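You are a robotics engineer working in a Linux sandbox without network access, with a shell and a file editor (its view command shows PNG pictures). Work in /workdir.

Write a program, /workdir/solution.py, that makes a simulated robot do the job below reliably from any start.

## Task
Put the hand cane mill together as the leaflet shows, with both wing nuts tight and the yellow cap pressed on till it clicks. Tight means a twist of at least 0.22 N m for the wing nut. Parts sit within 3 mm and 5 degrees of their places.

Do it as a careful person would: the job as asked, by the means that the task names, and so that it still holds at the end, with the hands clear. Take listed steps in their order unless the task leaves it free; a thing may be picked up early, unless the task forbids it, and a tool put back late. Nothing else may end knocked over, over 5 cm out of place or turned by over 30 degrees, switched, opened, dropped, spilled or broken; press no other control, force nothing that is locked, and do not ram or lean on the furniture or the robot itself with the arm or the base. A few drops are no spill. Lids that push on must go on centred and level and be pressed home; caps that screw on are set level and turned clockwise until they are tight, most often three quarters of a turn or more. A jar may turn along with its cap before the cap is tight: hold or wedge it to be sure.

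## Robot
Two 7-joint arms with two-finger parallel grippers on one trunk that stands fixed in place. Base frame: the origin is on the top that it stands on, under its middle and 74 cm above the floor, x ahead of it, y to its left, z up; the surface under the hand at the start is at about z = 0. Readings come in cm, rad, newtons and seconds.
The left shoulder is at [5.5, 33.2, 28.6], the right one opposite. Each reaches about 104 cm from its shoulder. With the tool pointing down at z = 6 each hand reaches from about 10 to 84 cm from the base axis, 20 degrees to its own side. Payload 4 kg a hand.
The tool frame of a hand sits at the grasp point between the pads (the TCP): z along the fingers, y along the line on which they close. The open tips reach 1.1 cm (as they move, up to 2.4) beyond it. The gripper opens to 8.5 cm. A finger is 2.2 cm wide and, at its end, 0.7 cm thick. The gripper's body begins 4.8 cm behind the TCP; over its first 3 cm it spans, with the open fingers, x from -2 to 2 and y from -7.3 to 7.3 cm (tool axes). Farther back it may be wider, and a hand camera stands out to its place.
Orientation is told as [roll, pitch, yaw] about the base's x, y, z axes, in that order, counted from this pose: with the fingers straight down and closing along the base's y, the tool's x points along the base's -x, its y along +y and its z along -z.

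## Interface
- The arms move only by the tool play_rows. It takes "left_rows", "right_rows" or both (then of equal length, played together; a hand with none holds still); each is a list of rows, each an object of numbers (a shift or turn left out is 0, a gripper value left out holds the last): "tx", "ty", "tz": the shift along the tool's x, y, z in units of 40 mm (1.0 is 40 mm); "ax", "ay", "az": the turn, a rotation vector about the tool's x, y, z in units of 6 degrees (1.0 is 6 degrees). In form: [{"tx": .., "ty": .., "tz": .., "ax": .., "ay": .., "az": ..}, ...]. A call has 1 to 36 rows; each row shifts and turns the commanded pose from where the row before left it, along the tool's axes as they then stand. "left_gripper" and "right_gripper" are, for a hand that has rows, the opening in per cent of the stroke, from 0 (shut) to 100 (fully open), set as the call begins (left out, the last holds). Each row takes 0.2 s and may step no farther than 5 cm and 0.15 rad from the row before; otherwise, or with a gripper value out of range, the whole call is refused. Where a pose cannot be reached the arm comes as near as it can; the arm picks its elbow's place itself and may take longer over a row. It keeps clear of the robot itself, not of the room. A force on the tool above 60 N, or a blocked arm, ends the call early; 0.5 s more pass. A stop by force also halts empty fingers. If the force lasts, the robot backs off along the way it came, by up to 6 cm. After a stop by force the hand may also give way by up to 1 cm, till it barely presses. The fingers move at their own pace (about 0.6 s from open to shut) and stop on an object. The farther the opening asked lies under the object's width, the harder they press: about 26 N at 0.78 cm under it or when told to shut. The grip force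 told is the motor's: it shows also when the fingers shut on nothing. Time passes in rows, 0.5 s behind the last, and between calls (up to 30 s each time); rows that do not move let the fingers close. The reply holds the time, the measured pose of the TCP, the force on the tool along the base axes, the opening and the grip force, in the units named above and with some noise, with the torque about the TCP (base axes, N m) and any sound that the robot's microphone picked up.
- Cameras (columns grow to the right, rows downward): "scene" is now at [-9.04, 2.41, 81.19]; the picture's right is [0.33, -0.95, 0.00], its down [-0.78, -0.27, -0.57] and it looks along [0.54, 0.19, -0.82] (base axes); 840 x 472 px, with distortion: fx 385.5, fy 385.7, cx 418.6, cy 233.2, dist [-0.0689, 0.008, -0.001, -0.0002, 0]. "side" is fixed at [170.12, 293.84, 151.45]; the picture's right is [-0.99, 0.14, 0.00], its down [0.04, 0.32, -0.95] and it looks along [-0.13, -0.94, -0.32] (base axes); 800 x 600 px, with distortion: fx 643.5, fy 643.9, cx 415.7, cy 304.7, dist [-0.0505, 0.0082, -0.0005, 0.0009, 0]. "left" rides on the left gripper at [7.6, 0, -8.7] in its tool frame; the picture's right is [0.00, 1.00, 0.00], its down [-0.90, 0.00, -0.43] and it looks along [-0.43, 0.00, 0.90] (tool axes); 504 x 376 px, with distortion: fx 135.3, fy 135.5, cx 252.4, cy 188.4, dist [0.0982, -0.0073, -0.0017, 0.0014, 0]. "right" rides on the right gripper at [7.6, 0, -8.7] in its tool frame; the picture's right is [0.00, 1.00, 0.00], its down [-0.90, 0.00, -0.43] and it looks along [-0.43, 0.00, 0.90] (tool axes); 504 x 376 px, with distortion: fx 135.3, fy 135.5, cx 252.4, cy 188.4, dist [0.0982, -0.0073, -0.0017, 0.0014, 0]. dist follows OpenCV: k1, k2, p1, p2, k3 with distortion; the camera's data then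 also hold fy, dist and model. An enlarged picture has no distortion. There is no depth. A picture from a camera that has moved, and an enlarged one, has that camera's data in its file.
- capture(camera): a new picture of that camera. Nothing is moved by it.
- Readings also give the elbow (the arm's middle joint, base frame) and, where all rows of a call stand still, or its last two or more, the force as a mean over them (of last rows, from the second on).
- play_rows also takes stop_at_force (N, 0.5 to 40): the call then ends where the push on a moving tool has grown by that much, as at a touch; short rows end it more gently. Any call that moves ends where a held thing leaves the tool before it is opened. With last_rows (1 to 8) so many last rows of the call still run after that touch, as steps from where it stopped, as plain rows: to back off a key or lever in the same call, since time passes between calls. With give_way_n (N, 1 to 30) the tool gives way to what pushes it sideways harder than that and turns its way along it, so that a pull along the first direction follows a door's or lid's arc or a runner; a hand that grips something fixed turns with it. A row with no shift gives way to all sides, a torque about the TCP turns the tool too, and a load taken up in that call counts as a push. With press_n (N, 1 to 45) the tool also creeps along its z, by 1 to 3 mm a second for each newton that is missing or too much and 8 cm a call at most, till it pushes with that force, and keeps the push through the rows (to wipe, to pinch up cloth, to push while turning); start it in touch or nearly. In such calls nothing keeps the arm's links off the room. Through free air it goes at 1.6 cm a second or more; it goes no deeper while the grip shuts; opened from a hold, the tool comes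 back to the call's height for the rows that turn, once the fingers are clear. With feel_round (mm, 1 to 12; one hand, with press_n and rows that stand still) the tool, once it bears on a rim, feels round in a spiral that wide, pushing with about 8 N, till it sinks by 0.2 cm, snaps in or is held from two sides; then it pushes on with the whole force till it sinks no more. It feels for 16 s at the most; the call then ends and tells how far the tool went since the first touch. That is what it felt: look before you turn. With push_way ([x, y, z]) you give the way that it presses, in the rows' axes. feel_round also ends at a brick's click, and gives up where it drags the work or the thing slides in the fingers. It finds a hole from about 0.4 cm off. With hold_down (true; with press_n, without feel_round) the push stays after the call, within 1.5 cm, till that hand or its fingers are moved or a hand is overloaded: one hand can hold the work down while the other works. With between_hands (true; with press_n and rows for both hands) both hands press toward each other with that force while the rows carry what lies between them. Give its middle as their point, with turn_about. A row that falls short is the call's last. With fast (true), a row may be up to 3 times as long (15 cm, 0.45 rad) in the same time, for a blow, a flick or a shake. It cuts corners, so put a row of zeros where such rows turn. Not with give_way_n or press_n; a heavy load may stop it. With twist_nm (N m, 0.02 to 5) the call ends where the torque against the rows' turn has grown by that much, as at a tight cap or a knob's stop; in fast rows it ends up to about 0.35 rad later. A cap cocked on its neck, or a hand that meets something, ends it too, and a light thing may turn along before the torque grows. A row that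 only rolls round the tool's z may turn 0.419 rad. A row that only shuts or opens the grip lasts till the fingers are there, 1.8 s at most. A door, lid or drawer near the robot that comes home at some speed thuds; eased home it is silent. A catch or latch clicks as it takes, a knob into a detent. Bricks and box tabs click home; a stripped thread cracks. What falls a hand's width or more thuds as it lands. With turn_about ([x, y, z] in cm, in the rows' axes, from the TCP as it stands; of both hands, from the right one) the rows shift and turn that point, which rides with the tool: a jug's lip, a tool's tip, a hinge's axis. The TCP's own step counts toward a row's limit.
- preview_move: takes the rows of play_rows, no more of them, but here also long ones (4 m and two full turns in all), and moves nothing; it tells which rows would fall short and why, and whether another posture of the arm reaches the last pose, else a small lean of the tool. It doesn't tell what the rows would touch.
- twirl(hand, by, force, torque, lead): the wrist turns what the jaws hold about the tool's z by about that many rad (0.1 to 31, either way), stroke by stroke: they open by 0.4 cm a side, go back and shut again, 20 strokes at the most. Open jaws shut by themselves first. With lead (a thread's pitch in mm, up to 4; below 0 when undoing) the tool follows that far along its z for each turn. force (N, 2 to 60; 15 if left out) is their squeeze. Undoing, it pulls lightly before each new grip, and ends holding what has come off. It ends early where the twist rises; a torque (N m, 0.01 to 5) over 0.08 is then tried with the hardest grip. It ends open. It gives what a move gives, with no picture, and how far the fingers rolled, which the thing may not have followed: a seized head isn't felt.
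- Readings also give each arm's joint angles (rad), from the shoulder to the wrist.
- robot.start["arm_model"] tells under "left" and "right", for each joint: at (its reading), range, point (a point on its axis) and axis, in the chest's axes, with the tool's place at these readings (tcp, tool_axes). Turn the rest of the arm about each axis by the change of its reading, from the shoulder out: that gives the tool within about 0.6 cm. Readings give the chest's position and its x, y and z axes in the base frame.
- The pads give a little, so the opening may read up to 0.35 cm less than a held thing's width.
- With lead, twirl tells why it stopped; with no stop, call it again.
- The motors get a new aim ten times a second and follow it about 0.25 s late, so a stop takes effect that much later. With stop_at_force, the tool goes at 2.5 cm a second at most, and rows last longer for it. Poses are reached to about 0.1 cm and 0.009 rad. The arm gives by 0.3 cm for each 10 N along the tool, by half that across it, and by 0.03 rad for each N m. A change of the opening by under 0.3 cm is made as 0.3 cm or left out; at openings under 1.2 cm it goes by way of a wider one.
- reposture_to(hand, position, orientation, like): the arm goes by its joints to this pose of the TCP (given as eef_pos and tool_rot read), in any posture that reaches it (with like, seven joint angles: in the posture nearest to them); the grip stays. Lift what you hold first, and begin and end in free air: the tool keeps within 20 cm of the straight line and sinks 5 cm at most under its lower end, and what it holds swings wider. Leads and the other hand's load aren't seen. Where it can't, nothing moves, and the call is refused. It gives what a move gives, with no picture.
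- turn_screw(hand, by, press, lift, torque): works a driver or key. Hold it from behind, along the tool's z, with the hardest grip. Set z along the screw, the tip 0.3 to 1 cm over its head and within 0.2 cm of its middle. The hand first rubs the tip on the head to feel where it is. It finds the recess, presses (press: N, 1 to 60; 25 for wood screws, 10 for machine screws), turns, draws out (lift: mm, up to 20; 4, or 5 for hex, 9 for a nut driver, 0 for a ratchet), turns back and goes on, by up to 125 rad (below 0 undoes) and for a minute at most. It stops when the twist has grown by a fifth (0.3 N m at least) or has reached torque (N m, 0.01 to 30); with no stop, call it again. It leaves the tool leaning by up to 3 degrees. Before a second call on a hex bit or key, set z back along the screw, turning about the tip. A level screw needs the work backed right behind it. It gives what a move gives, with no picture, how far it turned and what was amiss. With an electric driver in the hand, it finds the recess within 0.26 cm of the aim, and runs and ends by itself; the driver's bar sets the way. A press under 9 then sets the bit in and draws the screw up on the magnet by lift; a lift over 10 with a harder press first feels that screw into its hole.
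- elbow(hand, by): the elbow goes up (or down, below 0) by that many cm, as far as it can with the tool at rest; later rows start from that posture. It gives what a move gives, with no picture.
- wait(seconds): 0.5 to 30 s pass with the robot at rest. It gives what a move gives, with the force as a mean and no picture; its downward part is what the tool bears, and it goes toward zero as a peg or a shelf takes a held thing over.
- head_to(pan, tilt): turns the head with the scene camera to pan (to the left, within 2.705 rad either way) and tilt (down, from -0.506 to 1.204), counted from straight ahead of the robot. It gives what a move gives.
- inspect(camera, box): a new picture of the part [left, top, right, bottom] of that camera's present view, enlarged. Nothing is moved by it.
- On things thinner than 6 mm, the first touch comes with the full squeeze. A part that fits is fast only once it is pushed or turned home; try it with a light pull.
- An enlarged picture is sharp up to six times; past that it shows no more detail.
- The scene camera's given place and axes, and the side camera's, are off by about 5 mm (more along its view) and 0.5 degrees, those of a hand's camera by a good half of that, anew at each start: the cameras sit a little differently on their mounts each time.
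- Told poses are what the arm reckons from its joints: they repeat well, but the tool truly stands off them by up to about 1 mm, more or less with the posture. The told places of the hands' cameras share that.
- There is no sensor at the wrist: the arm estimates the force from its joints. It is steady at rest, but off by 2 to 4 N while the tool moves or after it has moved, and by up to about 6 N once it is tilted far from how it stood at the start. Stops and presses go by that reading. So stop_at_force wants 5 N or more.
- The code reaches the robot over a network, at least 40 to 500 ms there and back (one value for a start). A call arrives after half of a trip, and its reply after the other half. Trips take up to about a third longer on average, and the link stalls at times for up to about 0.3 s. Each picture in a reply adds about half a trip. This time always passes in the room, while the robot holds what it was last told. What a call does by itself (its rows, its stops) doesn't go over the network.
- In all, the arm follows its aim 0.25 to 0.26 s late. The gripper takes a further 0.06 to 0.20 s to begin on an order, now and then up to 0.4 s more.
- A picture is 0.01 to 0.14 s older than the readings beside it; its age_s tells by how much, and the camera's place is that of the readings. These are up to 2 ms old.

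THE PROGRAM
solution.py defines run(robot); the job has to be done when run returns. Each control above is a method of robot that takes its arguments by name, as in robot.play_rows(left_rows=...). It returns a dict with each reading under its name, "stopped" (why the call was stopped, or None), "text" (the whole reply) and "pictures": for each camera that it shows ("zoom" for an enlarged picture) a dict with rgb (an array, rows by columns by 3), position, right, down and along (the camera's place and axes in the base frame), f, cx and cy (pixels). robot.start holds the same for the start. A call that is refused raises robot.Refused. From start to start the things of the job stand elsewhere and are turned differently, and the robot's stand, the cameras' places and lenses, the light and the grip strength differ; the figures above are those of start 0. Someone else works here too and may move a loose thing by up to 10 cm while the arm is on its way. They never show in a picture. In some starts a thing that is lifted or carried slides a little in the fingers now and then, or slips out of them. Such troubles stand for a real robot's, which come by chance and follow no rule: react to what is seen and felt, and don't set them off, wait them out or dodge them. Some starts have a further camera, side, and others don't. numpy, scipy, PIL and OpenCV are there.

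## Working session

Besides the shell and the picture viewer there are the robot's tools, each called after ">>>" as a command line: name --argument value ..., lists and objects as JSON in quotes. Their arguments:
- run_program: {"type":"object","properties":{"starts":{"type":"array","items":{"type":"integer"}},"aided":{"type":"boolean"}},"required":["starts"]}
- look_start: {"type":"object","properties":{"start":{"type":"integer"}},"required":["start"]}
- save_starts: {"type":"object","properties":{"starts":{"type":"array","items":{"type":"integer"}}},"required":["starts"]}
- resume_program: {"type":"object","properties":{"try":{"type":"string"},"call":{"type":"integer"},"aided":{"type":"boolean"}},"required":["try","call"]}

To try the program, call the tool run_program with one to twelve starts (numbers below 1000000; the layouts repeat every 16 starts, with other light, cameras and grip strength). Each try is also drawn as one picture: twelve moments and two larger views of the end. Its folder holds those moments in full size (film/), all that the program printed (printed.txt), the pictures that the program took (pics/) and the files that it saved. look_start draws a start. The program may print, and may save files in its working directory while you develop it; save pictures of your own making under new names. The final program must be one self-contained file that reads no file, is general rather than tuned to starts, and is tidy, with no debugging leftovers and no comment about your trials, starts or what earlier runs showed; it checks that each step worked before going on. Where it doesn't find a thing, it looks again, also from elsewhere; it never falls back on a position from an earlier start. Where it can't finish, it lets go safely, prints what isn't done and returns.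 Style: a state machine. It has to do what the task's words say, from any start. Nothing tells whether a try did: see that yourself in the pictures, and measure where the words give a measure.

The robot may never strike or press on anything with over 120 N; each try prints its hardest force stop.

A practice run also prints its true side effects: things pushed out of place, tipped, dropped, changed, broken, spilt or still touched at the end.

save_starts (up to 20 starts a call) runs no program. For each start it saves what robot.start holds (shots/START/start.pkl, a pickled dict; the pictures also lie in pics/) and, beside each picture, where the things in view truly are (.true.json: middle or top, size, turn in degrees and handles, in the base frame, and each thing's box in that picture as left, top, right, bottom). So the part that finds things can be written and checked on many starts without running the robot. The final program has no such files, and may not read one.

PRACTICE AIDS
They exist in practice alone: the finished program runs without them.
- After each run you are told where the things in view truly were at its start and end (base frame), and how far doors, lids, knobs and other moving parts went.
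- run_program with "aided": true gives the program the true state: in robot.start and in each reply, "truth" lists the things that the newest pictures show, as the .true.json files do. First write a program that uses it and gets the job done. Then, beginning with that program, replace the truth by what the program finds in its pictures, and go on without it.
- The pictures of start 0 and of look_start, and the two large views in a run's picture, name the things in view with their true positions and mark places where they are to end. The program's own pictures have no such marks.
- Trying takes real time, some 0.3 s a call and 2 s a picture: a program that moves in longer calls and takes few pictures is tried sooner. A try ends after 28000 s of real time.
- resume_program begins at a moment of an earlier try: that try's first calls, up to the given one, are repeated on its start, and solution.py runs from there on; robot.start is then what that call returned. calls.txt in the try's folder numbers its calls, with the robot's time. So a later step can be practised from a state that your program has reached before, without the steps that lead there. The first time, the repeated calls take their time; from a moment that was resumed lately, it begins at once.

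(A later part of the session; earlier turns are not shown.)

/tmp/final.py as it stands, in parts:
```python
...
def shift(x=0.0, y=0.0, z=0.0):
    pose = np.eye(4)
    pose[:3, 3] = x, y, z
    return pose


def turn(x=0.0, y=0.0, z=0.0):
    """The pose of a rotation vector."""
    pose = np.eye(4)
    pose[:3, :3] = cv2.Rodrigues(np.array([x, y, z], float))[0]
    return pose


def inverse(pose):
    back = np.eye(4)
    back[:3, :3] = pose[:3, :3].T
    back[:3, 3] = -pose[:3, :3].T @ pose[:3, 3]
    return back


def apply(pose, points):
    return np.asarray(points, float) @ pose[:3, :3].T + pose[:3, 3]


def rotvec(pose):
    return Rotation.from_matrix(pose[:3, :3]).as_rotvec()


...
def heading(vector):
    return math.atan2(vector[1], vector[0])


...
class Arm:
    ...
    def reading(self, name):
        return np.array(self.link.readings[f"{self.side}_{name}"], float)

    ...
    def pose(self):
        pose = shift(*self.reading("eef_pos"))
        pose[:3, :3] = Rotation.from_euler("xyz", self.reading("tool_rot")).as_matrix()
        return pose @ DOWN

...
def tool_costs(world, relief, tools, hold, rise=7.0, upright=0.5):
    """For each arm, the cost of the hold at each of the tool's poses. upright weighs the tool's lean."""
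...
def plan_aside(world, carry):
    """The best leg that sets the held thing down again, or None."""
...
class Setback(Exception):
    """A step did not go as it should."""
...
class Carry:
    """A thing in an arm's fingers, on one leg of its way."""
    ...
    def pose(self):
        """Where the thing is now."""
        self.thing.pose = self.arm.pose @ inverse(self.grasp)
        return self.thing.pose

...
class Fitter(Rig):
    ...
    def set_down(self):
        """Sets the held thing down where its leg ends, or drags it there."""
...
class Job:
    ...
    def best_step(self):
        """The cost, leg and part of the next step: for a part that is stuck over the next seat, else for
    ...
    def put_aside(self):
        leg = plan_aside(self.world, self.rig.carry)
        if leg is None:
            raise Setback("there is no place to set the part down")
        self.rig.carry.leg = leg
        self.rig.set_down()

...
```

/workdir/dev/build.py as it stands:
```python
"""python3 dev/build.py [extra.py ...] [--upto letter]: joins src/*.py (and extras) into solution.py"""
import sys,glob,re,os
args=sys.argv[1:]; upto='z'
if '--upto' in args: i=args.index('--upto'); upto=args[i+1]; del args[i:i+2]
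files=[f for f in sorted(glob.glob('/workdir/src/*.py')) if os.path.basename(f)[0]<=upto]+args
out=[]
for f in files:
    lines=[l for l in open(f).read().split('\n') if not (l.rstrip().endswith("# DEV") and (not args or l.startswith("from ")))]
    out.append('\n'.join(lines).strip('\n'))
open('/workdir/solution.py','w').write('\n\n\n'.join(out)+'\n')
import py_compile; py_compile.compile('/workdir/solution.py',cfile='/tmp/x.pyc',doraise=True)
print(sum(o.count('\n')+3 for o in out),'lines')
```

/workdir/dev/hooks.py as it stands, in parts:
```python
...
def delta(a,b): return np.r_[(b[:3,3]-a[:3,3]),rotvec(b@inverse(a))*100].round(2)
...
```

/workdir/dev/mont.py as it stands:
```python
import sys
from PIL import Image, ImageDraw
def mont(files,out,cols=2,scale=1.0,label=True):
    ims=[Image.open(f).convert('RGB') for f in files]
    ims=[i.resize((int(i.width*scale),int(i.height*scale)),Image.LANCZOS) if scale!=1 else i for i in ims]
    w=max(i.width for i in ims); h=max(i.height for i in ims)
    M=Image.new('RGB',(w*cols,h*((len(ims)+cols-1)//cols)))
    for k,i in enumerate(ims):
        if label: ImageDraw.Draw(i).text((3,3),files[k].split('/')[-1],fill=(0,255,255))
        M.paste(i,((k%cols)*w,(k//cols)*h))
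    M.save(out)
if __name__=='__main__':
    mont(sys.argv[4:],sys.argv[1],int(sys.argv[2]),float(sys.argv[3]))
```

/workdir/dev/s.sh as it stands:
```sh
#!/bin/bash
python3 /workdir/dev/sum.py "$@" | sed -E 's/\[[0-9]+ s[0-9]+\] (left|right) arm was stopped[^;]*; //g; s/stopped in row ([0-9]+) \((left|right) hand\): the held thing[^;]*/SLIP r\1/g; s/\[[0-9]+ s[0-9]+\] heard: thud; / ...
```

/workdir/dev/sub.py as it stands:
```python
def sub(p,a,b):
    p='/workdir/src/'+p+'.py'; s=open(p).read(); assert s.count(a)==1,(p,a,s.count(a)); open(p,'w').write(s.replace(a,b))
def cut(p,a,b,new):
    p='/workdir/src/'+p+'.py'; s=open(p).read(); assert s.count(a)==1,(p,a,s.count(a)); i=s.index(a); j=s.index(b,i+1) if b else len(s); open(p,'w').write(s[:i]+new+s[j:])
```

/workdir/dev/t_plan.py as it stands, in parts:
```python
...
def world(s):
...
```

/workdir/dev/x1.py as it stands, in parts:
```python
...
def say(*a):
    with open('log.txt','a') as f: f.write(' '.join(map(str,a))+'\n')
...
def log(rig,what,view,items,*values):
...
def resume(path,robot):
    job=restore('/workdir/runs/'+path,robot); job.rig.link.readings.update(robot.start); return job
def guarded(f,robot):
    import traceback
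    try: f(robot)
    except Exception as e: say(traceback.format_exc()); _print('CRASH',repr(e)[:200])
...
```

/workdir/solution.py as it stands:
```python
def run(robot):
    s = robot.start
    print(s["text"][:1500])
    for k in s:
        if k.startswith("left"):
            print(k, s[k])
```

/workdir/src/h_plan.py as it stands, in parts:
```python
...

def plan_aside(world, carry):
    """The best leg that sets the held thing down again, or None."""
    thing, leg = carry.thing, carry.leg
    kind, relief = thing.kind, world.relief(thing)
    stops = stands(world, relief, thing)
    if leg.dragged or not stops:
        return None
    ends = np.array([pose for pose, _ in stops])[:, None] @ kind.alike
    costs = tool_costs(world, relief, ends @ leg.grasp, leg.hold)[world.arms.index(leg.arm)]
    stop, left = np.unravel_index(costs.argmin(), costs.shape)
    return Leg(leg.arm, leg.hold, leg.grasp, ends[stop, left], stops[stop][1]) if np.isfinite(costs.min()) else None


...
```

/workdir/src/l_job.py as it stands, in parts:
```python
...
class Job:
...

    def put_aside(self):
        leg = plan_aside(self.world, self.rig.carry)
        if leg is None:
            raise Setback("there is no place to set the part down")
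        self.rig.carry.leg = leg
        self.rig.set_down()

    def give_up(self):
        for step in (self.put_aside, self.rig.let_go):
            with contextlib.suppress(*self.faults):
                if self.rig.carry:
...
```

>>> resume_program --try "059_start82" --call 569

```text
start 82: the program ran to its end; ended at 1554 s after 0 calls; force stops 0; side effects: trapiche nut1 is still touched; picture: runs/060_start82/film.png
truly, at the start (base frame, cm): flanged bush middle [43.4, 4.9, 1.3], turned -1.0 degrees; flanged bush middle [59.6, -23.6, 1.3], turned 90.0 degrees; flanged bush middle [47.0, -13.2, 1.3], turned -23.0 degrees; flanged bush middle [31.0, 23.9, 1.3], turned 165.0 degrees; flanged bush middle [49.9, 6.8, 1.3], turned -32.0 degrees; flanged bush middle [36.5, -25.5, 1.3], turned 127.0 degrees; short-shaft roller middle [20.2, 5.2, 7.7], turned 170.0 degrees; gear middle [32.9, 46.6, 1.2], turned 70.0 degrees; long-shaft roller middle [51.7, -21.8, 9.4], turned -81.0 degrees; gear middle [42.2, 49.8, 1.2], turned -49.0 degrees; short-shaft roller middle [54.9, -12.8, 7.7], turned 96.0 degrees; gear middle [56.5, 32.4, 1.2], turned -57.0 degrees; bearing plate middle [57.1, 9.1, 0.7], turned -94.0 degrees; crank middle [56.1, 61.8, 3.9], turned 30.0 degrees; cane guide middle [22.1, 25.1, 4.5], turned 47.0 degrees; wing nut middle [50.0, 53.2, 0.7], turned 113.0 degrees
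truly, at the end (base frame, cm): flanged bush middle [40.0, 19.4, 15.6], turned -49.0 degrees; flanged bush middle [39.9, 30.4, 4.6], turned 28.0 degrees; flanged bush middle [39.9, 24.9, 15.6], turned -6.0 degrees; flanged bush middle [39.8, 30.3, 15.6], turned -109.0 degrees; flanged bush middle [40.0, 24.9, 4.6], turned -36.0 degrees; flanged bush middle [40.1, 19.4, 4.6], turned 113.0 degrees; short-shaft roller middle [39.9, 30.4, 11.5], turned -118.0 degrees; gear middle [32.9, 46.6, 1.2], turned 70.0 degrees; long-shaft roller middle [40.0, 24.9, 13.2], turned -86.0 degrees; gear middle [42.2, 49.8, 1.2], turned -49.0 degrees; short-shaft roller middle [40.1, 19.4, 11.5], turned 138.0 degrees; gear middle [56.5, 32.4, 1.2], turned -57.0 degrees; bearing plate middle [39.9, 24.9, 14.9], turned 90.0 degrees; crank middle [56.1, 61.8, 3.9], turned 30.0 degrees; cane guide middle [44.5, 22.3, 7.7], turned -90.0 degrees; wing nut middle [50.2, -4.6, 5.7], turned 7.0 degrees
clock: 1553.3
left_eef_pos: [51.84, -4.35, 7.89]
left_tool_rot: [0.037, 0.627, 0.159]
left_contact_force: [-0.7, 1.7, -1.0]
left_torque: [-0.14, -0.02, 0.11]
left_grip_width: 0.48
left_finger_force: 22.8
left_joint angles: [0.48, 1.47, -0.517, 0.134, 0.106, 2.044, 2.351]
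left_elbow: [43.41, 14.3, 33.21]
left hand out of reach, approached as far as the arm can: row 23 (row 23: joint 6 at its end (1 is at the shoulder); short by 4.5 cm and 0.14 rad)
right_eef_pos: [26.93, -54.52, 45.97]
right_tool_rot: [0.0, 0.002, 2.342]
right_contact_force: [3.1, 1.6, -1.0]
right_torque: [-0.12, 0.34, -0.07]
right_grip_width: 4.0
right_finger_force: 0.1
right_joint angles: [0.045, -0.058, 0.794, 1.41, 0.042, 1.77, -0.042]
right_elbow: [4.1, -33.79, 70.59]
left joints allow a turn about the tool's z of: [0.698, -5.411]
chest position: [0.0, 0.01, 28.59]
chest axes: [[1.0, 0.0, 0.0], [0.0, 1.0, 0.0], [0.0, 0.0, 1.0]]
head pan, tilt: [0.232, 1.009]
left_eef_pos [51.84, -4.35, 7.89]
left_tool_rot [0.037, 0.627, 0.159]
left_contact_force [-0.7, 1.7, -1.0]
left_torque [-0.14, -0.02, 0.11]
left_grip_width 0.48
left_finger_force 22.8
left_joint angles [0.48, 1.47, -0.517, 0.134, 0.106, 2.044, 2.351]
left_elbow [43.41, 14.3, 33.21]
left hand out of reach, approached as far as the arm can row 23 (row 23: joint 6 at its end (1 is at the shoulder); short by 4.5 cm and 0.14 rad)
left joints allow a turn about the tool's z of [0.698, -5.411]
```

```bash
cd /workdir; ls runs/059_start82/pics | tail -24; sed -n 1,140p src/e_kinds.py
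```

```text
569_zoom.json
569_zoom.png
573_zoom.json
573_zoom.png
577_zoom.json
577_zoom.png
583_zoom.json
583_zoom.png
586_zoom.json
586_zoom.png
591_zoom.json
591_zoom.png
594_zoom.json
594_zoom.png
601_zoom.json
601_zoom.png
603_zoom.json
603_zoom.png
607_zoom.json
607_zoom.png
611_zoom.json
611_zoom.png
619_zoom.json
619_zoom.png
from d_arm import *  # DEV


# ----------------------------------------------------------------------------------------------
# The kinds of things: how they look, how they can lie and how they can be held
# ----------------------------------------------------------------------------------------------
class Hold:
    """The tool's pose in the frame of the thing that it holds, the width there, and how much worse it is than
    the best hold. lean and roll: how far the tool may stand from the vertical with it, and its closing line
    from the level. fits: whether it does for fitting the part."""

    def __init__(self, pose, width, cost, lean=1.27, roll=0.1, fits=True):
        self.pose, self.width, self.cost, self.lean, self.roll, self.fits = pose, width, cost, lean, roll, fits
        self.opening = round(width + 0.8, 1) if width else 0.0


def holds(width, point, tilts, turns=(0,), rest=np.eye(4), depth=0.0, cost=0.0, aside=0.0, **limits):
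    """Holds on a thing in that rest that close along y, tilted about that line and turned about the
    vertical (in degrees). The pads' ends reach down to depth under the thing's point. They lie aside
    of it toward the hand, so that they also clear the table once the thing is laid over."""
    found = []
    for tilt, about in itertools.product(np.radians(tilts), np.radians(turns)):
        above = shift(aside * np.sign(tilt), 0, 0.55 * (1 + abs(math.cos(tilt)) + abs(math.sin(tilt))) - depth)
        pose = shift(*point) @ inverse(rest) @ turn(z=about) @ above @ turn(y=tilt) @ DOWN @ shift(z=1.1 - tip_reach(width))
        found.append(Hold(pose, width, cost, **limits))
    return found


class Kind:
    """middle: the point that looks like its middle. spot: half the width of its patch of colour.
    rests: for each way of lying on the table, the tilt and the turn after which it looks the same.
    folds: in how many turns about its z it is the same to the hand."""

    def __init__(self, name, count, shape, colour, middle, spot, rests, fill=0.85, folds=1, grips=()):
        self.name, self.count, self.shape, self.colour = name, count, shape, colour
        self.middle, self.spot, self.fill = np.array(middle, float), spot, fill
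        self.corners = np.vstack(shape.corners)
        self.radius = float(np.linalg.norm(self.corners - self.middle, axis=1).max())
        self.alike = np.array([turn(z=FULL * k / folds) for k in range(folds)])
        self.holds = list(grips)
        self.rests = []
        for tilt, period in rests:
            x, y, _ = apply(tilt, self.middle)
            self.rests.append((shift(-x, -y, -apply(tilt, self.corners)[:, 2].min()) @ tilt, period))

    def cloud(self):
        return self.shape.cloud(1.0)

    def fine_cloud(self):
        return self.shape.cloud(0.25)

    def spread(self, rest):
        """How far it reaches from its middle over the table in that rest."""
        return float(np.linalg.norm(apply(self.rests[rest][0], self.corners)[:, :2], axis=1).max())

    def turns(self, rest, step):
        """Its poses in that rest about the origin, turned from each other by about step."""
        pose, period = self.rests[rest]
        count = max(1, round(period / step))
        return [turn(z=period * k / count) @ pose for k in range(count)]


class Thing:
    """One thing of a kind, where it was last seen. rest: how it lies, or None if it leans some other way."""

    def __init__(self, kind, pose, rest=0, score=1.0):
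        self.kind, self.pose, self.rest, self.score = kind, pose, rest, score
        self.longness = 0.0

    @property
    def middle(self):
        return apply(self.pose, self.kind.middle)

    @property
    def corners(self):
        return apply(self.pose, self.kind.corners)

    @property
    def period(self):
        """The turn about the vertical after which it looks the same."""
        return FULL if self.rest is None else self.kind.rests[self.rest][1]

    @property
    def doubt(self):
        """How far off it may be from where it was seen."""
        return ANYHOW if self.rest is None else FLAT * (1, 1, 1, 1, 1, self.period > 0)

    @property
    def body(self):
        return self.kind.shape, self.pose


FULL = 2 * PI
FLAT = np.array([0.6, 0.6, 0, 0, 0, 0.15])  # how far off a thing may be that lies on the table
ANYHOW = np.array([0.5, 0.5, 0.2, 0.15, 0.15, 0.15])  # and one that leans
UPRIGHT, UPSIDE_DOWN, ON_SIDE, ON_FACE, ON_BACK = np.eye(4), turn(x=PI), turn(y=PI / 2), turn(x=PI / 2), turn(x=-PI / 2)
ON_RIMS, ON_WINGS = turn(y=1.107), turn(x=1.97)  # how a bush and a wing nut lie
ON_ONE_WING = [turn(x=1.661) @ turn(z=roll) for roll in (-0.229, 0.229)]
STEEP = (0, 20, -20, 40, -40)
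ANY_TILT = (*STEEP, 55, -47, 68)
ROLLER_HOLDS = holds(1.1, (0, 0, 13.4), (0, 20, -20), lean=0.6) + holds(5.2, (0, 0, 5.6), (-45, -55, -65, -90), cost=0.5)

BASE = Kind("base", 1, base_shape(), "green", (0, -0.85, 2.5), 6.0, [(UPRIGHT, FULL)])
RACK = Kind("rack", 1, rack_shape(), "brown", (0, 0, 2.5), 4.0, [(UPRIGHT, PI)])
LEAFLET = Kind("leaflet", 1, leaflet_shape(), "pale", (7.5, 0, 13.5), 12.0, [(UPRIGHT, FULL)])
PLATE = Kind("plate", 1, plate_shape(), "green", (0, 0, 0.7), 2.2, [(UPRIGHT, PI)], folds=2,
             grips=holds(4.4, (0, 0, 0.2), (28, 40, -28, -40)) + holds(4.4, (1.2, 0, 0.2), (20, -20, 35, -35), (0, 180), cost=0.7)
             + holds(4.4, (0, 0, 0.35), (0,)))
BUSH = Kind("bush", 6, bush_shape(), "yellow", (0, 0, 1.5), 1.6,
            [(UPRIGHT, 0), (UPSIDE_DOWN, 0), (ON_RIMS, FULL), (ON_SIDE, FULL)], folds=24,
            grips=holds(3.2, (0, 0, 1.5), ANY_TILT) + holds(3.2, (0, 0, 2.25), ANY_TILT, rest=UPSIDE_DOWN)
            + holds(3.2, (0, 0, 2.2), (0, 20, -20), (0, 180), ON_SIDE, 1.0))
CAP = Kind("cap", 1, cap_shape(), "yellow", (0, 0, 1.1), 1.2, [(UPRIGHT, 0), (UPSIDE_DOWN, 0), (ON_SIDE, FULL)], folds=24,
           grips=holds(2.5, (0, 0, 0.4), STEEP) + holds(2.5, (0, 0, 0.25), (45, -45), aside=0.35)
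           + holds(2.5, (0, 0, 1.95), (0, 45, -45), rest=UPSIDE_DOWN, aside=0.35) + holds(2.5, (0, 0, 1.0), (0,), (0, 180), ON_SIDE, 0.9))
GEAR = Kind("gear", 3, gear_shape(), "red", (0, 0, 1.2), 2.8, [(UPRIGHT, PI / 3), (UPSIDE_DOWN, PI / 3), (ON_SIDE, FULL)], folds=6,
            grips=holds(2.6, (0, 0, 1.45), STEEP) + holds(5.8, (0, 0, 0.6), (45, -45), depth=0.35, cost=1.0, fits=False)
            + holds(5.8, (0, 0, 0.6), (45, -45), rest=UPSIDE_DOWN, depth=0.7, cost=1.0, fits=False))
CRANK = Kind("crank", 1, crank_shape(), "black", (4.5, 0, 1.4), 1.0, [(UPRIGHT, FULL), (ON_FACE, FULL), (ON_BACK, FULL)], 0.55,
             grips=holds(1.7, (2.3, 0, 0.9), (0, 20), (180,)) + holds(1.7, (2.3, 0, 0.9), (0, 20, -20), cost=0.3)
             + holds(2.3, (11, 0, 4.3), (45, -45), (90, -90), depth=0.9, cost=1.0, aside=0.35, fits=False)
             + holds(2.3, (11, 0, 4.8), (0,), (90, -90), ON_FACE, 0.9, 1.0, fits=False)
             + holds(2.3, (11, 0, 4.8), (0,), (90, -90), ON_BACK, 0.9, 1.0, fits=False))
SHORT = Kind("short roller", 2, roller_shape(False), "pale", (0, 0, 7.7), 2.6, [(UPRIGHT, 0), (ON_SIDE, FULL)], 0.3, 24, ROLLER_HOLDS)
LONG = Kind("long roller", 1, roller_shape(True), "pale", (0, 0, 7.7), 2.6, [(UPRIGHT, 0), (ON_SIDE, FULL)], 0.3, 24, ROLLER_HOLDS)
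GUIDE = Kind("cane guide", 1, guide_shape(), "pale", (0, 0, 4.5), 1.8,
             [(UPRIGHT, PI), (UPSIDE_DOWN, PI), (ON_FACE, FULL), (ON_SIDE, FULL)], 0.5, 2,
             holds(2.2, (0, 0, 3.7), (0, 20, -20)) + holds(2.2, (0, 0, 6.5), STEEP, cost=0.5)
             + holds(2.2, (0, 0, 3.0), STEEP, rest=UPSIDE_DOWN) + holds(2.2, (0, 0, 3.8), (0, 45, -45), (0, 180), ON_SIDE, 0.8, 0.3)
             + holds(5.0, (0, 0, 6.5), ANY_TILT, (90, -90), ON_FACE, 0.85, 0.3))
NUT = Kind("wing nut", 2, nut_shape(), "pale", (0, 0, 1.25), 1.2,
           [(UPRIGHT, PI), (ON_WINGS, FULL), (UPSIDE_DOWN, PI), *((rest, FULL) for rest in ON_ONE_WING)], 0.45, 2,
           holds(1.7, (0, 0, 0.4), STEEP) + holds(4.2, (0, 0, 1.98), ANY_TILT, (90, -90), ON_WINGS, 0.32, fits=False)
           + holds(4.2, (0, 0, 1.88), (34, -34), (90,), UPSIDE_DOWN, 0.45, 2.0, 1.0, fits=False)
           + [hold for rest in ON_ONE_WING
              for hold in holds(4.2, (0, 0, 1.88), ANY_TILT, (90, -90), rest, 0.6, 1.2, roll=0.25, fits=False)])
ROLLERS = (LONG, SHORT)
PARTS = (PLATE, GEAR, BUSH, CAP, CRANK, SHORT, LONG, GUIDE, NUT)
```

```bash
cd /workdir/runs/059_start82/pics; ls | grep png | tail -18 | tr '\n' ' '; python3 /workdir/dev/mont.py /tmp/m82.jpg 4 0.8 $(ls | grep png | tail -16)
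```

```text
547_zoom.png 550_zoom.png 554_zoom.png 558_zoom.png 561_zoom.png 566_zoom.png 569_zoom.png 573_zoom.png 577_zoom.png 583_zoom.png 586_zoom.png 591_zoom.png 594_zoom.png 601_zoom.png 603_zoom.png 607_zoom.png 611_zoom.png 619_zoom.png 
```

View /tmp/m82.jpg

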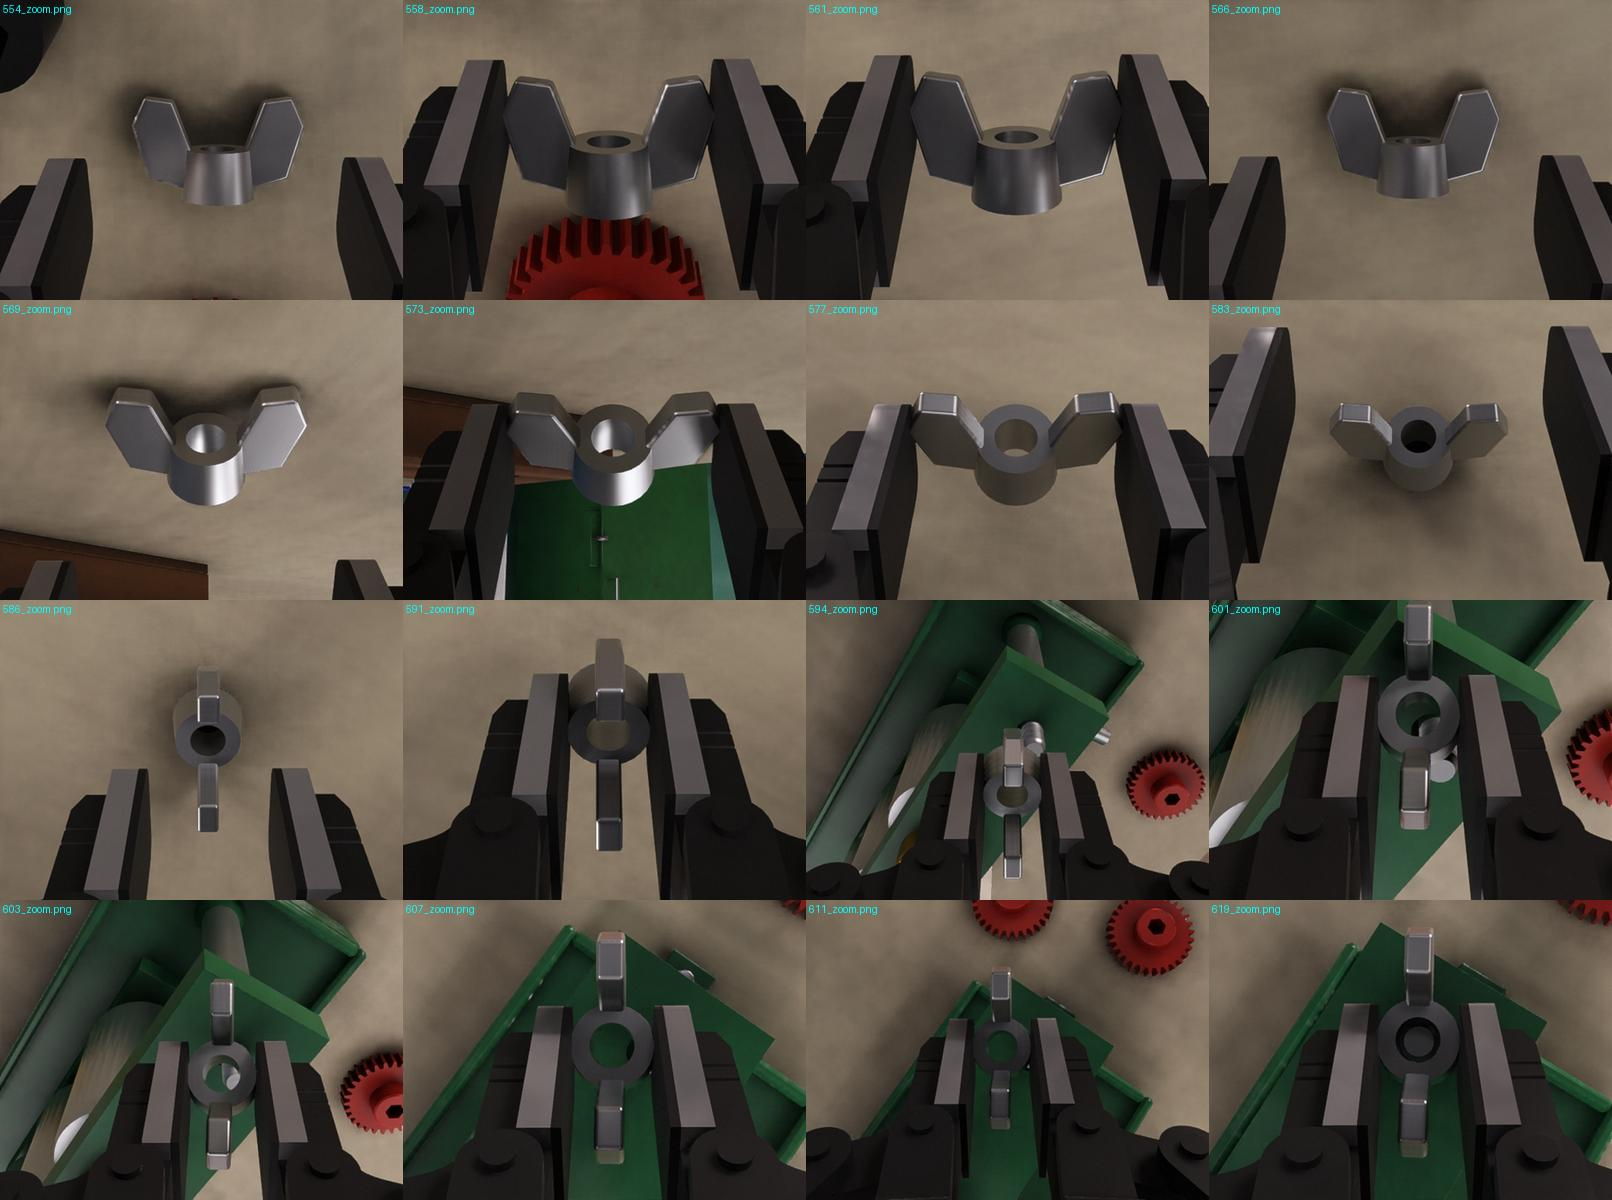

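```bash
cd /workdir; python3 - <<'EOF'
exec(open('/workdir/dev/sub.py').read())
sub('h_plan','''def plan_aside(world, carry):
    """The best leg that sets the held thing down again, or None."""''','''def plan_aside(world, carry, grasp):
    """The best leg that sets the held thing down again if it is held with that grasp, or None."""''')
sub('h_plan','''    costs = tool_costs(world, relief, ends @ leg.grasp, leg.hold)[world.arms.index(leg.arm)]
    stop, left = np.unravel_index(costs.argmin(), costs.shape)
    return Leg(leg.arm, leg.hold, leg.grasp, ends''','''    costs = tool_costs(world, relief, ends @ grasp, leg.hold)[world.arms.index(leg.arm)]
    stop, left = np.unravel_index(costs.argmin(), costs.shape)
    return Leg(leg.arm, leg.hold, grasp, ends''')
sub('l_job','''    def put_aside(self):
        leg = plan_aside(self.world, self.rig.carry)
        if leg is None:
            raise Setback("there is no place to set the part down")
        self.rig.carry.leg = leg
        self.rig.set_down()
''','''    def put_aside(self):
        """Sets the held thing down as it now sits in the fingers or, where the arm can't, as it was taken."""
        carry = self.rig.carry
        leg = plan_aside(self.world, carry, carry.grasp) or plan_aside(self.world, carry, self.leg.grasp)
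        if leg is None:
            raise Setback("there is no place to set the part down")
        log(self.rig, "ASIDE", None, None, leg.grasp is carry.grasp, delta(self.leg.grasp, carry.grasp), leg.end[:3, 3], leg.rest)  # DEV
        carry.leg, carry.grasp, self.tools = leg, leg.grasp, [leg.end @ leg.grasp]
        self.rig.set_down()
''')
EOF
python3 dev/build.py dev/hooks.py dev/x1.py; python3 -c "import ast;ast.parse(open('solution.py').read())"; grep -n "plan_aside" -r src dev/*.py | grep -v final_
```

```text
2207 lines
src/h_plan.py:151:def plan_aside(world, carry, grasp):
src/l_job.py:171:        leg = plan_aside(self.world, carry, carry.grasp) or plan_aside(self.world, carry, self.leg.grasp)
```

>>> run_program --starts '[82]'

```text
start 82: the program ran to its end; ended at 1598 s after 593 calls; force stops 0; side effects: none; picture: runs/061_start82/film.png
truly, at the start (base frame, cm): flanged bush middle [43.4, 4.9, 1.3], turned -1.0 degrees; flanged bush middle [59.6, -23.6, 1.3], turned 90.0 degrees; flanged bush middle [47.0, -13.2, 1.3], turned -23.0 degrees; flanged bush middle [31.0, 23.9, 1.3], turned 165.0 degrees; flanged bush middle [49.9, 6.8, 1.3], turned -32.0 degrees; flanged bush middle [36.5, -25.5, 1.3], turned 127.0 degrees; short-shaft roller middle [20.2, 5.2, 7.7], turned 170.0 degrees; gear middle [32.9, 46.6, 1.2], turned 70.0 degrees; long-shaft roller middle [51.7, -21.8, 9.4], turned -81.0 degrees; gear middle [42.2, 49.8, 1.2], turned -49.0 degrees; short-shaft roller middle [54.9, -12.8, 7.7], turned 96.0 degrees; gear middle [56.5, 32.4, 1.2], turned -57.0 degrees; bearing plate middle [57.1, 9.1, 0.7], turned -94.0 degrees; crank middle [56.1, 61.8, 3.9], turned 30.0 degrees; cane guide middle [22.1,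 25.1, 4.5], turned 47.0 degrees; wing nut middle [50.0, 53.2, 0.7], turned 113.0 degrees
truly, at the end (base frame, cm): flanged bush middle [40.1, 19.4, 15.6], turned -30.0 degrees; flanged bush middle [40.0, 30.5, 4.6], turned 29.0 degrees; flanged bush middle [40.0, 24.9, 15.6], turned 172.0 degrees; flanged bush middle [40.0, 30.5, 15.6], turned -111.0 degrees; flanged bush middle [40.0, 24.9, 4.6], turned 25.0 degrees; flanged bush middle [40.1, 19.4, 4.6], turned 116.0 degrees; short-shaft roller middle [40.0, 30.5, 11.5], turned -120.0 degrees; gear middle [40.0, 30.6, 18.0], turned 55.0 degrees; long-shaft roller middle [40.0, 24.9, 13.2], turned -29.0 degrees; gear middle [40.1, 19.4, 18.0], turned 115.0 degrees; short-shaft roller middle [40.1, 19.4, 11.5], turned -176.0 degrees; gear middle [40.0, 25.0, 18.0], turned -142.0 degrees; bearing plate middle [40.1, 25.0, 14.9], turned 90.0 degrees; crank middle [40.0, 30.7, 22.9], turned 91.0 degrees; cane guide middle [44.5, 22.2, 7.7], turned -90.0 degrees; wing nut middle [40.0, 37.5, 16.8], turned -114.0 degrees
The mill is put together.
```

```bash
cd /workdir; dev/s.sh 061; grep -n "ASIDE\|^!\|strayed" runs/061_start82/log.txt | head; grep -n "nut" runs/061_start82/log.txt | cut -c1-220
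```

```text
061_start82 calls 591 t1542.00: [56 s0] bush is not where it was; [75 s0] feel>-.04; [128 s3] feel>-.17; [202 s7] feel>-.01; [304 s11] feel>.70; [419 s12] feel>.81; [591 s17] The mill is put together.
6:! Setback: the bush is not where it was
253:! The mill is put together.
139:273 CHOOSE 11 wing nut 8.31 ('wing nut', '[33.8 59.8 .73]', 'left', False, 47, 1, 0) 743.10
148:291 CHOOSE 11 wing nut 0.60 ('wing nut', '[53.4 -6.6 1.2]', 'left', False, 0, 0, None) 791.10
164:375 CHOOSE 12 wing nut 12.49 ('wing nut', '[49.9 53.3 .73]', 'left', False, 0, 1, 1) 1029.90
172:390 CHOOSE 12 wing nut 8.47 ('wing nut', '[53.5 -6.5 .73]', 'left', False, 47, 1, 0) 1070.30
180:406 CHOOSE 12 wing nut 0.75 ('wing nut', '[53.3 -6.6 1.2]', 'left', False, 0, 0, None) 1103.00
```

```bash
cd /workdir; cat dev/r.py; sed -n 1,60p dev/sum.py; ls runs/061_start82 | grep job | tr '\n' ' '
```

```text
_save,_count=save_job,[0]
def save_job(job):
    _save(job); _count[0]+=1
    if _count[0]>LIMIT: raise StopIteration('limit')
def run(robot):
    def f(robot):
        job=resume(JOB,robot); job.run(job.choose)
    guarded(f,robot)
# sum.py run-number(s): one paragraph for each try: setbacks, retries and odd sits
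import sys,glob,re
for n in sys.argv[1:]:
  for d in sorted(glob.glob(f'/workdir/runs/{n}*'),key=lambda d:int(d.split('start')[-1])):
    L=open(d+'/log.txt').read().splitlines(); out=[]; seat=None; last=''; clock=''
    for l in L:
        w=l.split()
        if not w: continue
        if w[0].isdigit(): last=w[0]
        add=lambda t: out.append(f'[{last} s{seat}] '+t)
        if len(w)>1 and w[1]=='CHOOSE': seat=w[2]; clock=w[-1]
        elif w[0]=='!' and w[1]!='strayed': add(' '.join(w[1:]).replace('Setback: ','').replace('the ','')[:60])
        elif len(w)>1 and w[1]=='feel': add('feel>'+re.search(r'\[(.*)\]',l).group(1).split()[2])
        elif len(w)>1 and w[1]=='twisted': add('twisted')
        elif len(w)>3 and w[1]=='*' and not('snap' in l and seat=='17'): add(' '.join(w[3:])[:50])
        elif len(w)>2 and w[1]=='sits':
            v=[float(x) for x in re.search(r'\[(.*)\]',l).group(1).split()]
            if float(w[2])<0.5 or (max(map(abs,v[:3]))>0.3 and seat not in('11','12')): add('sits '+' '.join(w[2:6]))
        elif 'Error' in l: out.append(l[:100])
    print(d.split('/')[-1],f'calls {last} t{clock}:','; '.join(out)[:1300])
job051.pkl job059.pkl job080.pkl job097.pkl job115.pkl job133.pkl job150.pkl job166.pkl job186.pkl job207.pkl job229.pkl job248.pkl job273.pkl job291.pkl job375.pkl job390.pkl job406.pkl job490.pkl job510.pkl job528.pkl job546.pkl job566.pkl 
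```

```bash
cd /workdir; sed -n 148,163p runs/061_start82/log.txt | cut -c1-200; echo; sed -n 180,196p runs/061_start82/log.txt | cut -c1-200; grep survey runs/061_start82/log.txt
```

```text
291 CHOOSE 11 wing nut 0.60 ('wing nut', '[53.4 -6.6 1.2]', 'left', False, 0, 0, None) 791.10
294 sight 0.81 [.01 .05 .00 .00 -.00 -.50]
295 down [-.01 .03 -.04 .21 .21 .09]
298 check 0.76 [-.04 -.02 .06 -.44 -.20 -1.7] 1.68 -0.80
301 check 0.87 [.00 .01 .00 .63 .58 1.2] 1.68 1.60
301 aim 0.64 [.22 -.09 .00 -.00 -.00 .11]
302 line 1 [.00 -.05 -.00 -.22 -.11 .20]
303 lower 1.28
304 feel it sank and bears again, or is held from two  [-.30 .07 .70 -.92 .38 .19]
305 check 0.81 [-.08 -.00 -.02 .40 1.1 2.4] 1.68 1.40
306 lower 0.72
312 stroke None 3.15 1.00 1.57 [-.19 -.28 -.01] [-8.3 -.70 .90]
323 pull stopped in row 4 (left hand): the force on the tool changed by as much as was asked; the c [-.01 .01 .00 .00 .00 .00] [-.40 .20 -.10]
368 stroke stopped in row 7 (left hand): the torque grew by the amount  0.78 6.12 1.57 [-.17 .04 -.00] [1.8 1.6 1.8]
372 stroke stopped in row 2 (left hand): the torque grew by the amount  0.07 6.13 1.57 [-.11 .11 -.03] [-.50 .30 2.4]
375 sits 0.83 [-.25 .02 .04 -1.9 -.97 40.3]

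406 CHOOSE 12 wing nut 0.75 ('wing nut', '[53.3 -6.6 1.2]', 'left', False, 0, 0, None) 1103.00
409 sight 0.79 [.02 .05 .00 .00 -.00 -.50]
410 down [.08 .06 -.07 .14 .14 -.08]
413 check 0.76 [-.05 -.07 .04 .48 -.17 -1.8] 1.68 -0.40
416 check 0.85 [.02 .01 -.02 1.1 .73 .94] 1.68 0.60
416 aim 0.65 [.09 -.12 -.07 .00 -.00 .66]
417 line 1 [-.00 .01 .02 .06 .21 -.50]
418 lower 1.41
419 feel it sank and bears again, or is held from two  [.19 .09 .81 -.14 .21 -.60]
420 check 0.81 [-.05 .01 .03 .48 .53 -3.9] 1.68 1.50
421 lower 0.78
427 stroke None 3.14 1.00 1.57 [.09 .28 -.01] [4.2 6.2 -2.3]
438 pull stopped in row 3 (left hand): the force on the tool changed by as much as was asked; the c [.00 .00 .03 .00 .00 .00] [4.5 2.5 -.10]
483 stroke stopped in row 6 (left hand): the torque grew by the amount  0.68 6.11 1.60 [.07 .05 -.02] [.20 -.10 -.10]
487 stroke stopped in row 3 (left hand): the torque grew by the amount  0.20 6.14 1.60 [.09 .03 -.00] [.20 2.8 1.5]
490 sits 0.82 [.21 .04 .08 -2.3 -1.4 44.4]
490 CHOOSE 13 gear 1.27 ('gear', '[56.6 32.5 1.2]', 'left', False, 20, 0, None) 1345.00
51 survey 13 18 [] [0.89, 0.94]
```

```bash
cd /workdir; cat > /tmp/r82.py <<'EOF'
def run(robot):
    def f(robot):
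        job=resume('061_start82/job406.pkl',robot)
        cost,job.leg,job.thing=job.best_step()
        arm=job.leg.arm; arm.parked=False
        say('arm',arm.side,arm.pose[:3,3],arm.width,arm.pose[:3,2],arm.reading('joint angles'))
        job.rig.carry=c=Carry(job.thing,job.leg)
        up=turn(z=heading(arm.pose[:3,1])-PI/2)
        pads=apply(arm.pose,(0,0,1.2))
        job.thing.pose=shift(*(pads-(0,0,0.9)))@up
        c.grasp=inverse(job.thing.pose)@arm.pose
        if np.linalg.norm(rotvec(inverse(job.leg.grasp)@c.grasp))>2: c.grasp=turn(z=PI)@c.grasp
        say('grasp',delta(job.leg.grasp,c.grasp))
        job.setback=Setback('the wing nut has turned in the fingers')
        job.run(job.recover)
    guarded(f,robot)
EOF
python3 dev/build.py dev/hooks.py dev/x1.py /tmp/r82.py
```

```text
2225 lines
```

>>> resume_program --try "059_start82" --call 564

```text
start 82: the program ran to its end; ended at 2057 s after 203 calls; force stops 0; side effects: none; picture: runs/062_start82/film.png
truly, at the start (base frame, cm): flanged bush middle [43.4, 4.9, 1.3], turned -1.0 degrees; flanged bush middle [59.6, -23.6, 1.3], turned 90.0 degrees; flanged bush middle [47.0, -13.2, 1.3], turned -23.0 degrees; flanged bush middle [31.0, 23.9, 1.3], turned 165.0 degrees; flanged bush middle [49.9, 6.8, 1.3], turned -32.0 degrees; flanged bush middle [36.5, -25.5, 1.3], turned 127.0 degrees; short-shaft roller middle [20.2, 5.2, 7.7], turned 170.0 degrees; gear middle [32.9, 46.6, 1.2], turned 70.0 degrees; long-shaft roller middle [51.7, -21.8, 9.4], turned -81.0 degrees; gear middle [42.2, 49.8, 1.2], turned -49.0 degrees; short-shaft roller middle [54.9, -12.8, 7.7], turned 96.0 degrees; gear middle [56.5, 32.4, 1.2], turned -57.0 degrees; bearing plate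 middle [57.1, 9.1, 0.7], turned -94.0 degrees; crank middle [56.1, 61.8, 3.9], turned 30.0 degrees; cane guide middle [22.1, 25.1, 4.5], turned 47.0 degrees; wing nut middle [50.0, 53.2, 0.7], turned 113.0 degrees
truly, at the end (base frame, cm): flanged bush middle [40.0, 19.4, 15.6], turned -53.0 degrees; flanged bush middle [39.9, 30.4, 4.6], turned 28.0 degrees; flanged bush middle [40.0, 24.9, 15.6], turned -8.0 degrees; flanged bush middle [39.8, 30.3, 15.6], turned -109.0 degrees; flanged bush middle [40.0, 24.9, 4.6], turned -31.0 degrees; flanged bush middle [40.0, 19.4, 4.6], turned 120.0 degrees; short-shaft roller middle [39.9, 30.4, 11.5], turned -118.0 degrees; gear middle [39.9, 30.3, 18.0], turned 55.0 degrees; long-shaft roller middle [40.0, 24.9, 13.2], turned -28.0 degrees; gear middle [40.1, 19.4, 18.0], turned 115.0 degrees; short-shaft roller middle [40.1, 19.4, 11.5], turned -176.0 degrees; gear middle [40.0, 24.9, 18.0], turned -139.0 degrees; bearing plate middle [39.9, 24.9, 14.9], turned 90.0 degrees; crank middle [39.8, 30.6, 22.9], turned 92.0 degrees; cane guide middle [44.5, 22.3, 7.7], turned -90.0 degrees; wing nut middle [40.0, 37.5, 16.8], turned 67.0 degrees
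The mill is put together.
```

```bash
cd /workdir; dev/s.sh 062; sed -n 1,32p runs/062_start82/log.txt | cut -c1-220
```

```text
062_start82 calls 607 t1996.40: [431 s12] feel>.75; [607 s17] The mill is put together.
arm left [40.85 36.33 21.06] 0.48 [-0.36  0.51 -0.79] [ 0.39  0.56  0.2   1.66  0.34  1.45 -2.44]
grasp [ 0.74  0.04 -0.98 -3.94 66.56 -1.36]
407 pull None [.03 -.04 .88 .00 .00 .10] [1.2 .30 -.10]
407 ASIDE False [.74 .04 -.98 -3.9 66.6 -1.4] [53.4 -6.6 .00] 0
410 elbow 5.4 [32.01 16.3  57.2 ] [ 0.59  0.83 -0.3   0.81  0.22  1.53  2.34]
412 lower 1.56
415 sight 0.80 [.84 -.01 .00 .00 .00 -2.0]
418 review wing nut 122 0.84
418 CHOOSE 12 wing nut 0.75 ('wing nut', '[54.3 -6.7 1.2]', 'left', False, 0, 0, None) 1567.20
421 sight 0.84 [-.06 -.02 .00 .00 -.00 -.46]
422 down [.10 .03 -.04 .41 .39 -.47]
425 check 0.78 [-.04 -.04 .08 .53 -.29 .60] 1.68 -0.30
428 check 0.83 [.03 -.00 -.04 .12 .64 -.23] 1.68 -1.20
428 aim 0.65 [-.01 -.14 -.00 -.00 -.00 .49]
429 line 1 [-.00 -.01 .06 .76 -.64 -.28]
430 lower 1.37
431 feel it sank and bears again, or is held from two  [.27 .12 .75 .76 -.44 -.08]
432 check 0.81 [-.03 .00 .04 1.1 -.27 -4.4] 1.68 1.20
433 lower 0.71
439 stroke None 3.14 1.00 1.57 [.16 .27 -.02] [9.5 9.2 -.80]
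450 pull stopped in row 4 (left hand): the force on the tool changed by as much as was asked; the c [.01 .00 .01 .20 .10 -.10] [.40 2.6 -.80]
495 stroke stopped in row 6 (left hand): the torque grew by the amount  0.71 6.11 1.57 [.12 .02 .03] [-.70 -.20 -.20]
499 stroke stopped in row 3 (left hand): the torque grew by the amount  0.09 6.13 1.57 [.09 -.04 .04] [-.10 -.10 .40]
502 sits 0.81 [.31 .06 .01 -2.5 -1.7 38.4]
502 CHOOSE 13 gear 1.27 ('gear', '[56.6 32.5 1.2]', 'left', False, 20, 0, None) 1802.20
505 sight 0.93 [-.03 -.10 .00 .00 .00 -41.7]
506 down [.04 -.01 -.03 -.21 -.01 .48]
509 check 0.89 [-.06 .02 .07 -.02 .35 -.12] 2.27 -1.70
512 check 0.91 [.01 -.00 -.01 -.02 .26 -.01] 2.27 -3.10
512 aim 0.69 [.06 -.12 .01 .00 -.00 .04]
513 line 1 [.01 .04 .04 -.03 -.46 -.07]
514 lower 4.39
```

```bash
cd /workdir; python3 dev/mont.py /tmp/m.jpg 2 1.0 runs/062_start82/428_aim.jpg runs/061_start82/301_aim.jpg runs/061_start82/416_aim.jpg runs/062_start82/502_sits.jpg; grep -c . runs/05[0-7]*/log.txt | head -0; for d in runs/04[5-9]* runs/05[0-7]*; do [ -f $d/log.txt ] && awk -v d=$d '$2=="CHOOSE"{s=$3} (s==11||s==12)&&$2=="aim"{a++} (s==11||s==12)&&$2=="feel"{f++} END{printf "%s:%d/%d ", substr(d,6), f, a}' $d/log.txt; done
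```

```text
045_start20:0/1 045_start29:1/2 045_start30:1/2 045_start33:1/2 045_start34:1/2 045_start37:0/2 045_start38:0/2 045_start39:0/2 046_start20:0/0 047_start20:0/0 048_start20:0/0 049_start20:0/0 050_start40:0/2 050_start41:0/2 050_start42:0/2 050_start43:0/0 050_start44:1/2 050_start45:0/2 050_start46:0/2 050_start47:0/2 051_start43:0/0 052_start48:0/2 052_start49:0/2 052_start50:0/2 052_start51:0/2 052_start52:0/2 052_start53:1/2 052_start54:0/2 052_start55:4/3 053_start56:1/2 053_start57:0/2 053_start58:0/2 053_start59:0/2 053_start60:0/2 053_start61:0/1 053_start62:0/2 053_start63:0/2 054_start61:0/2 054_start63:0/2 054_start64:0/2 054_start65:0/2 054_start66:0/2 054_start67:0/2 054_start68:0/2 054_start69:0/2 056_start81:2/2 057_start113:0/2 057_start81:1/2 
```

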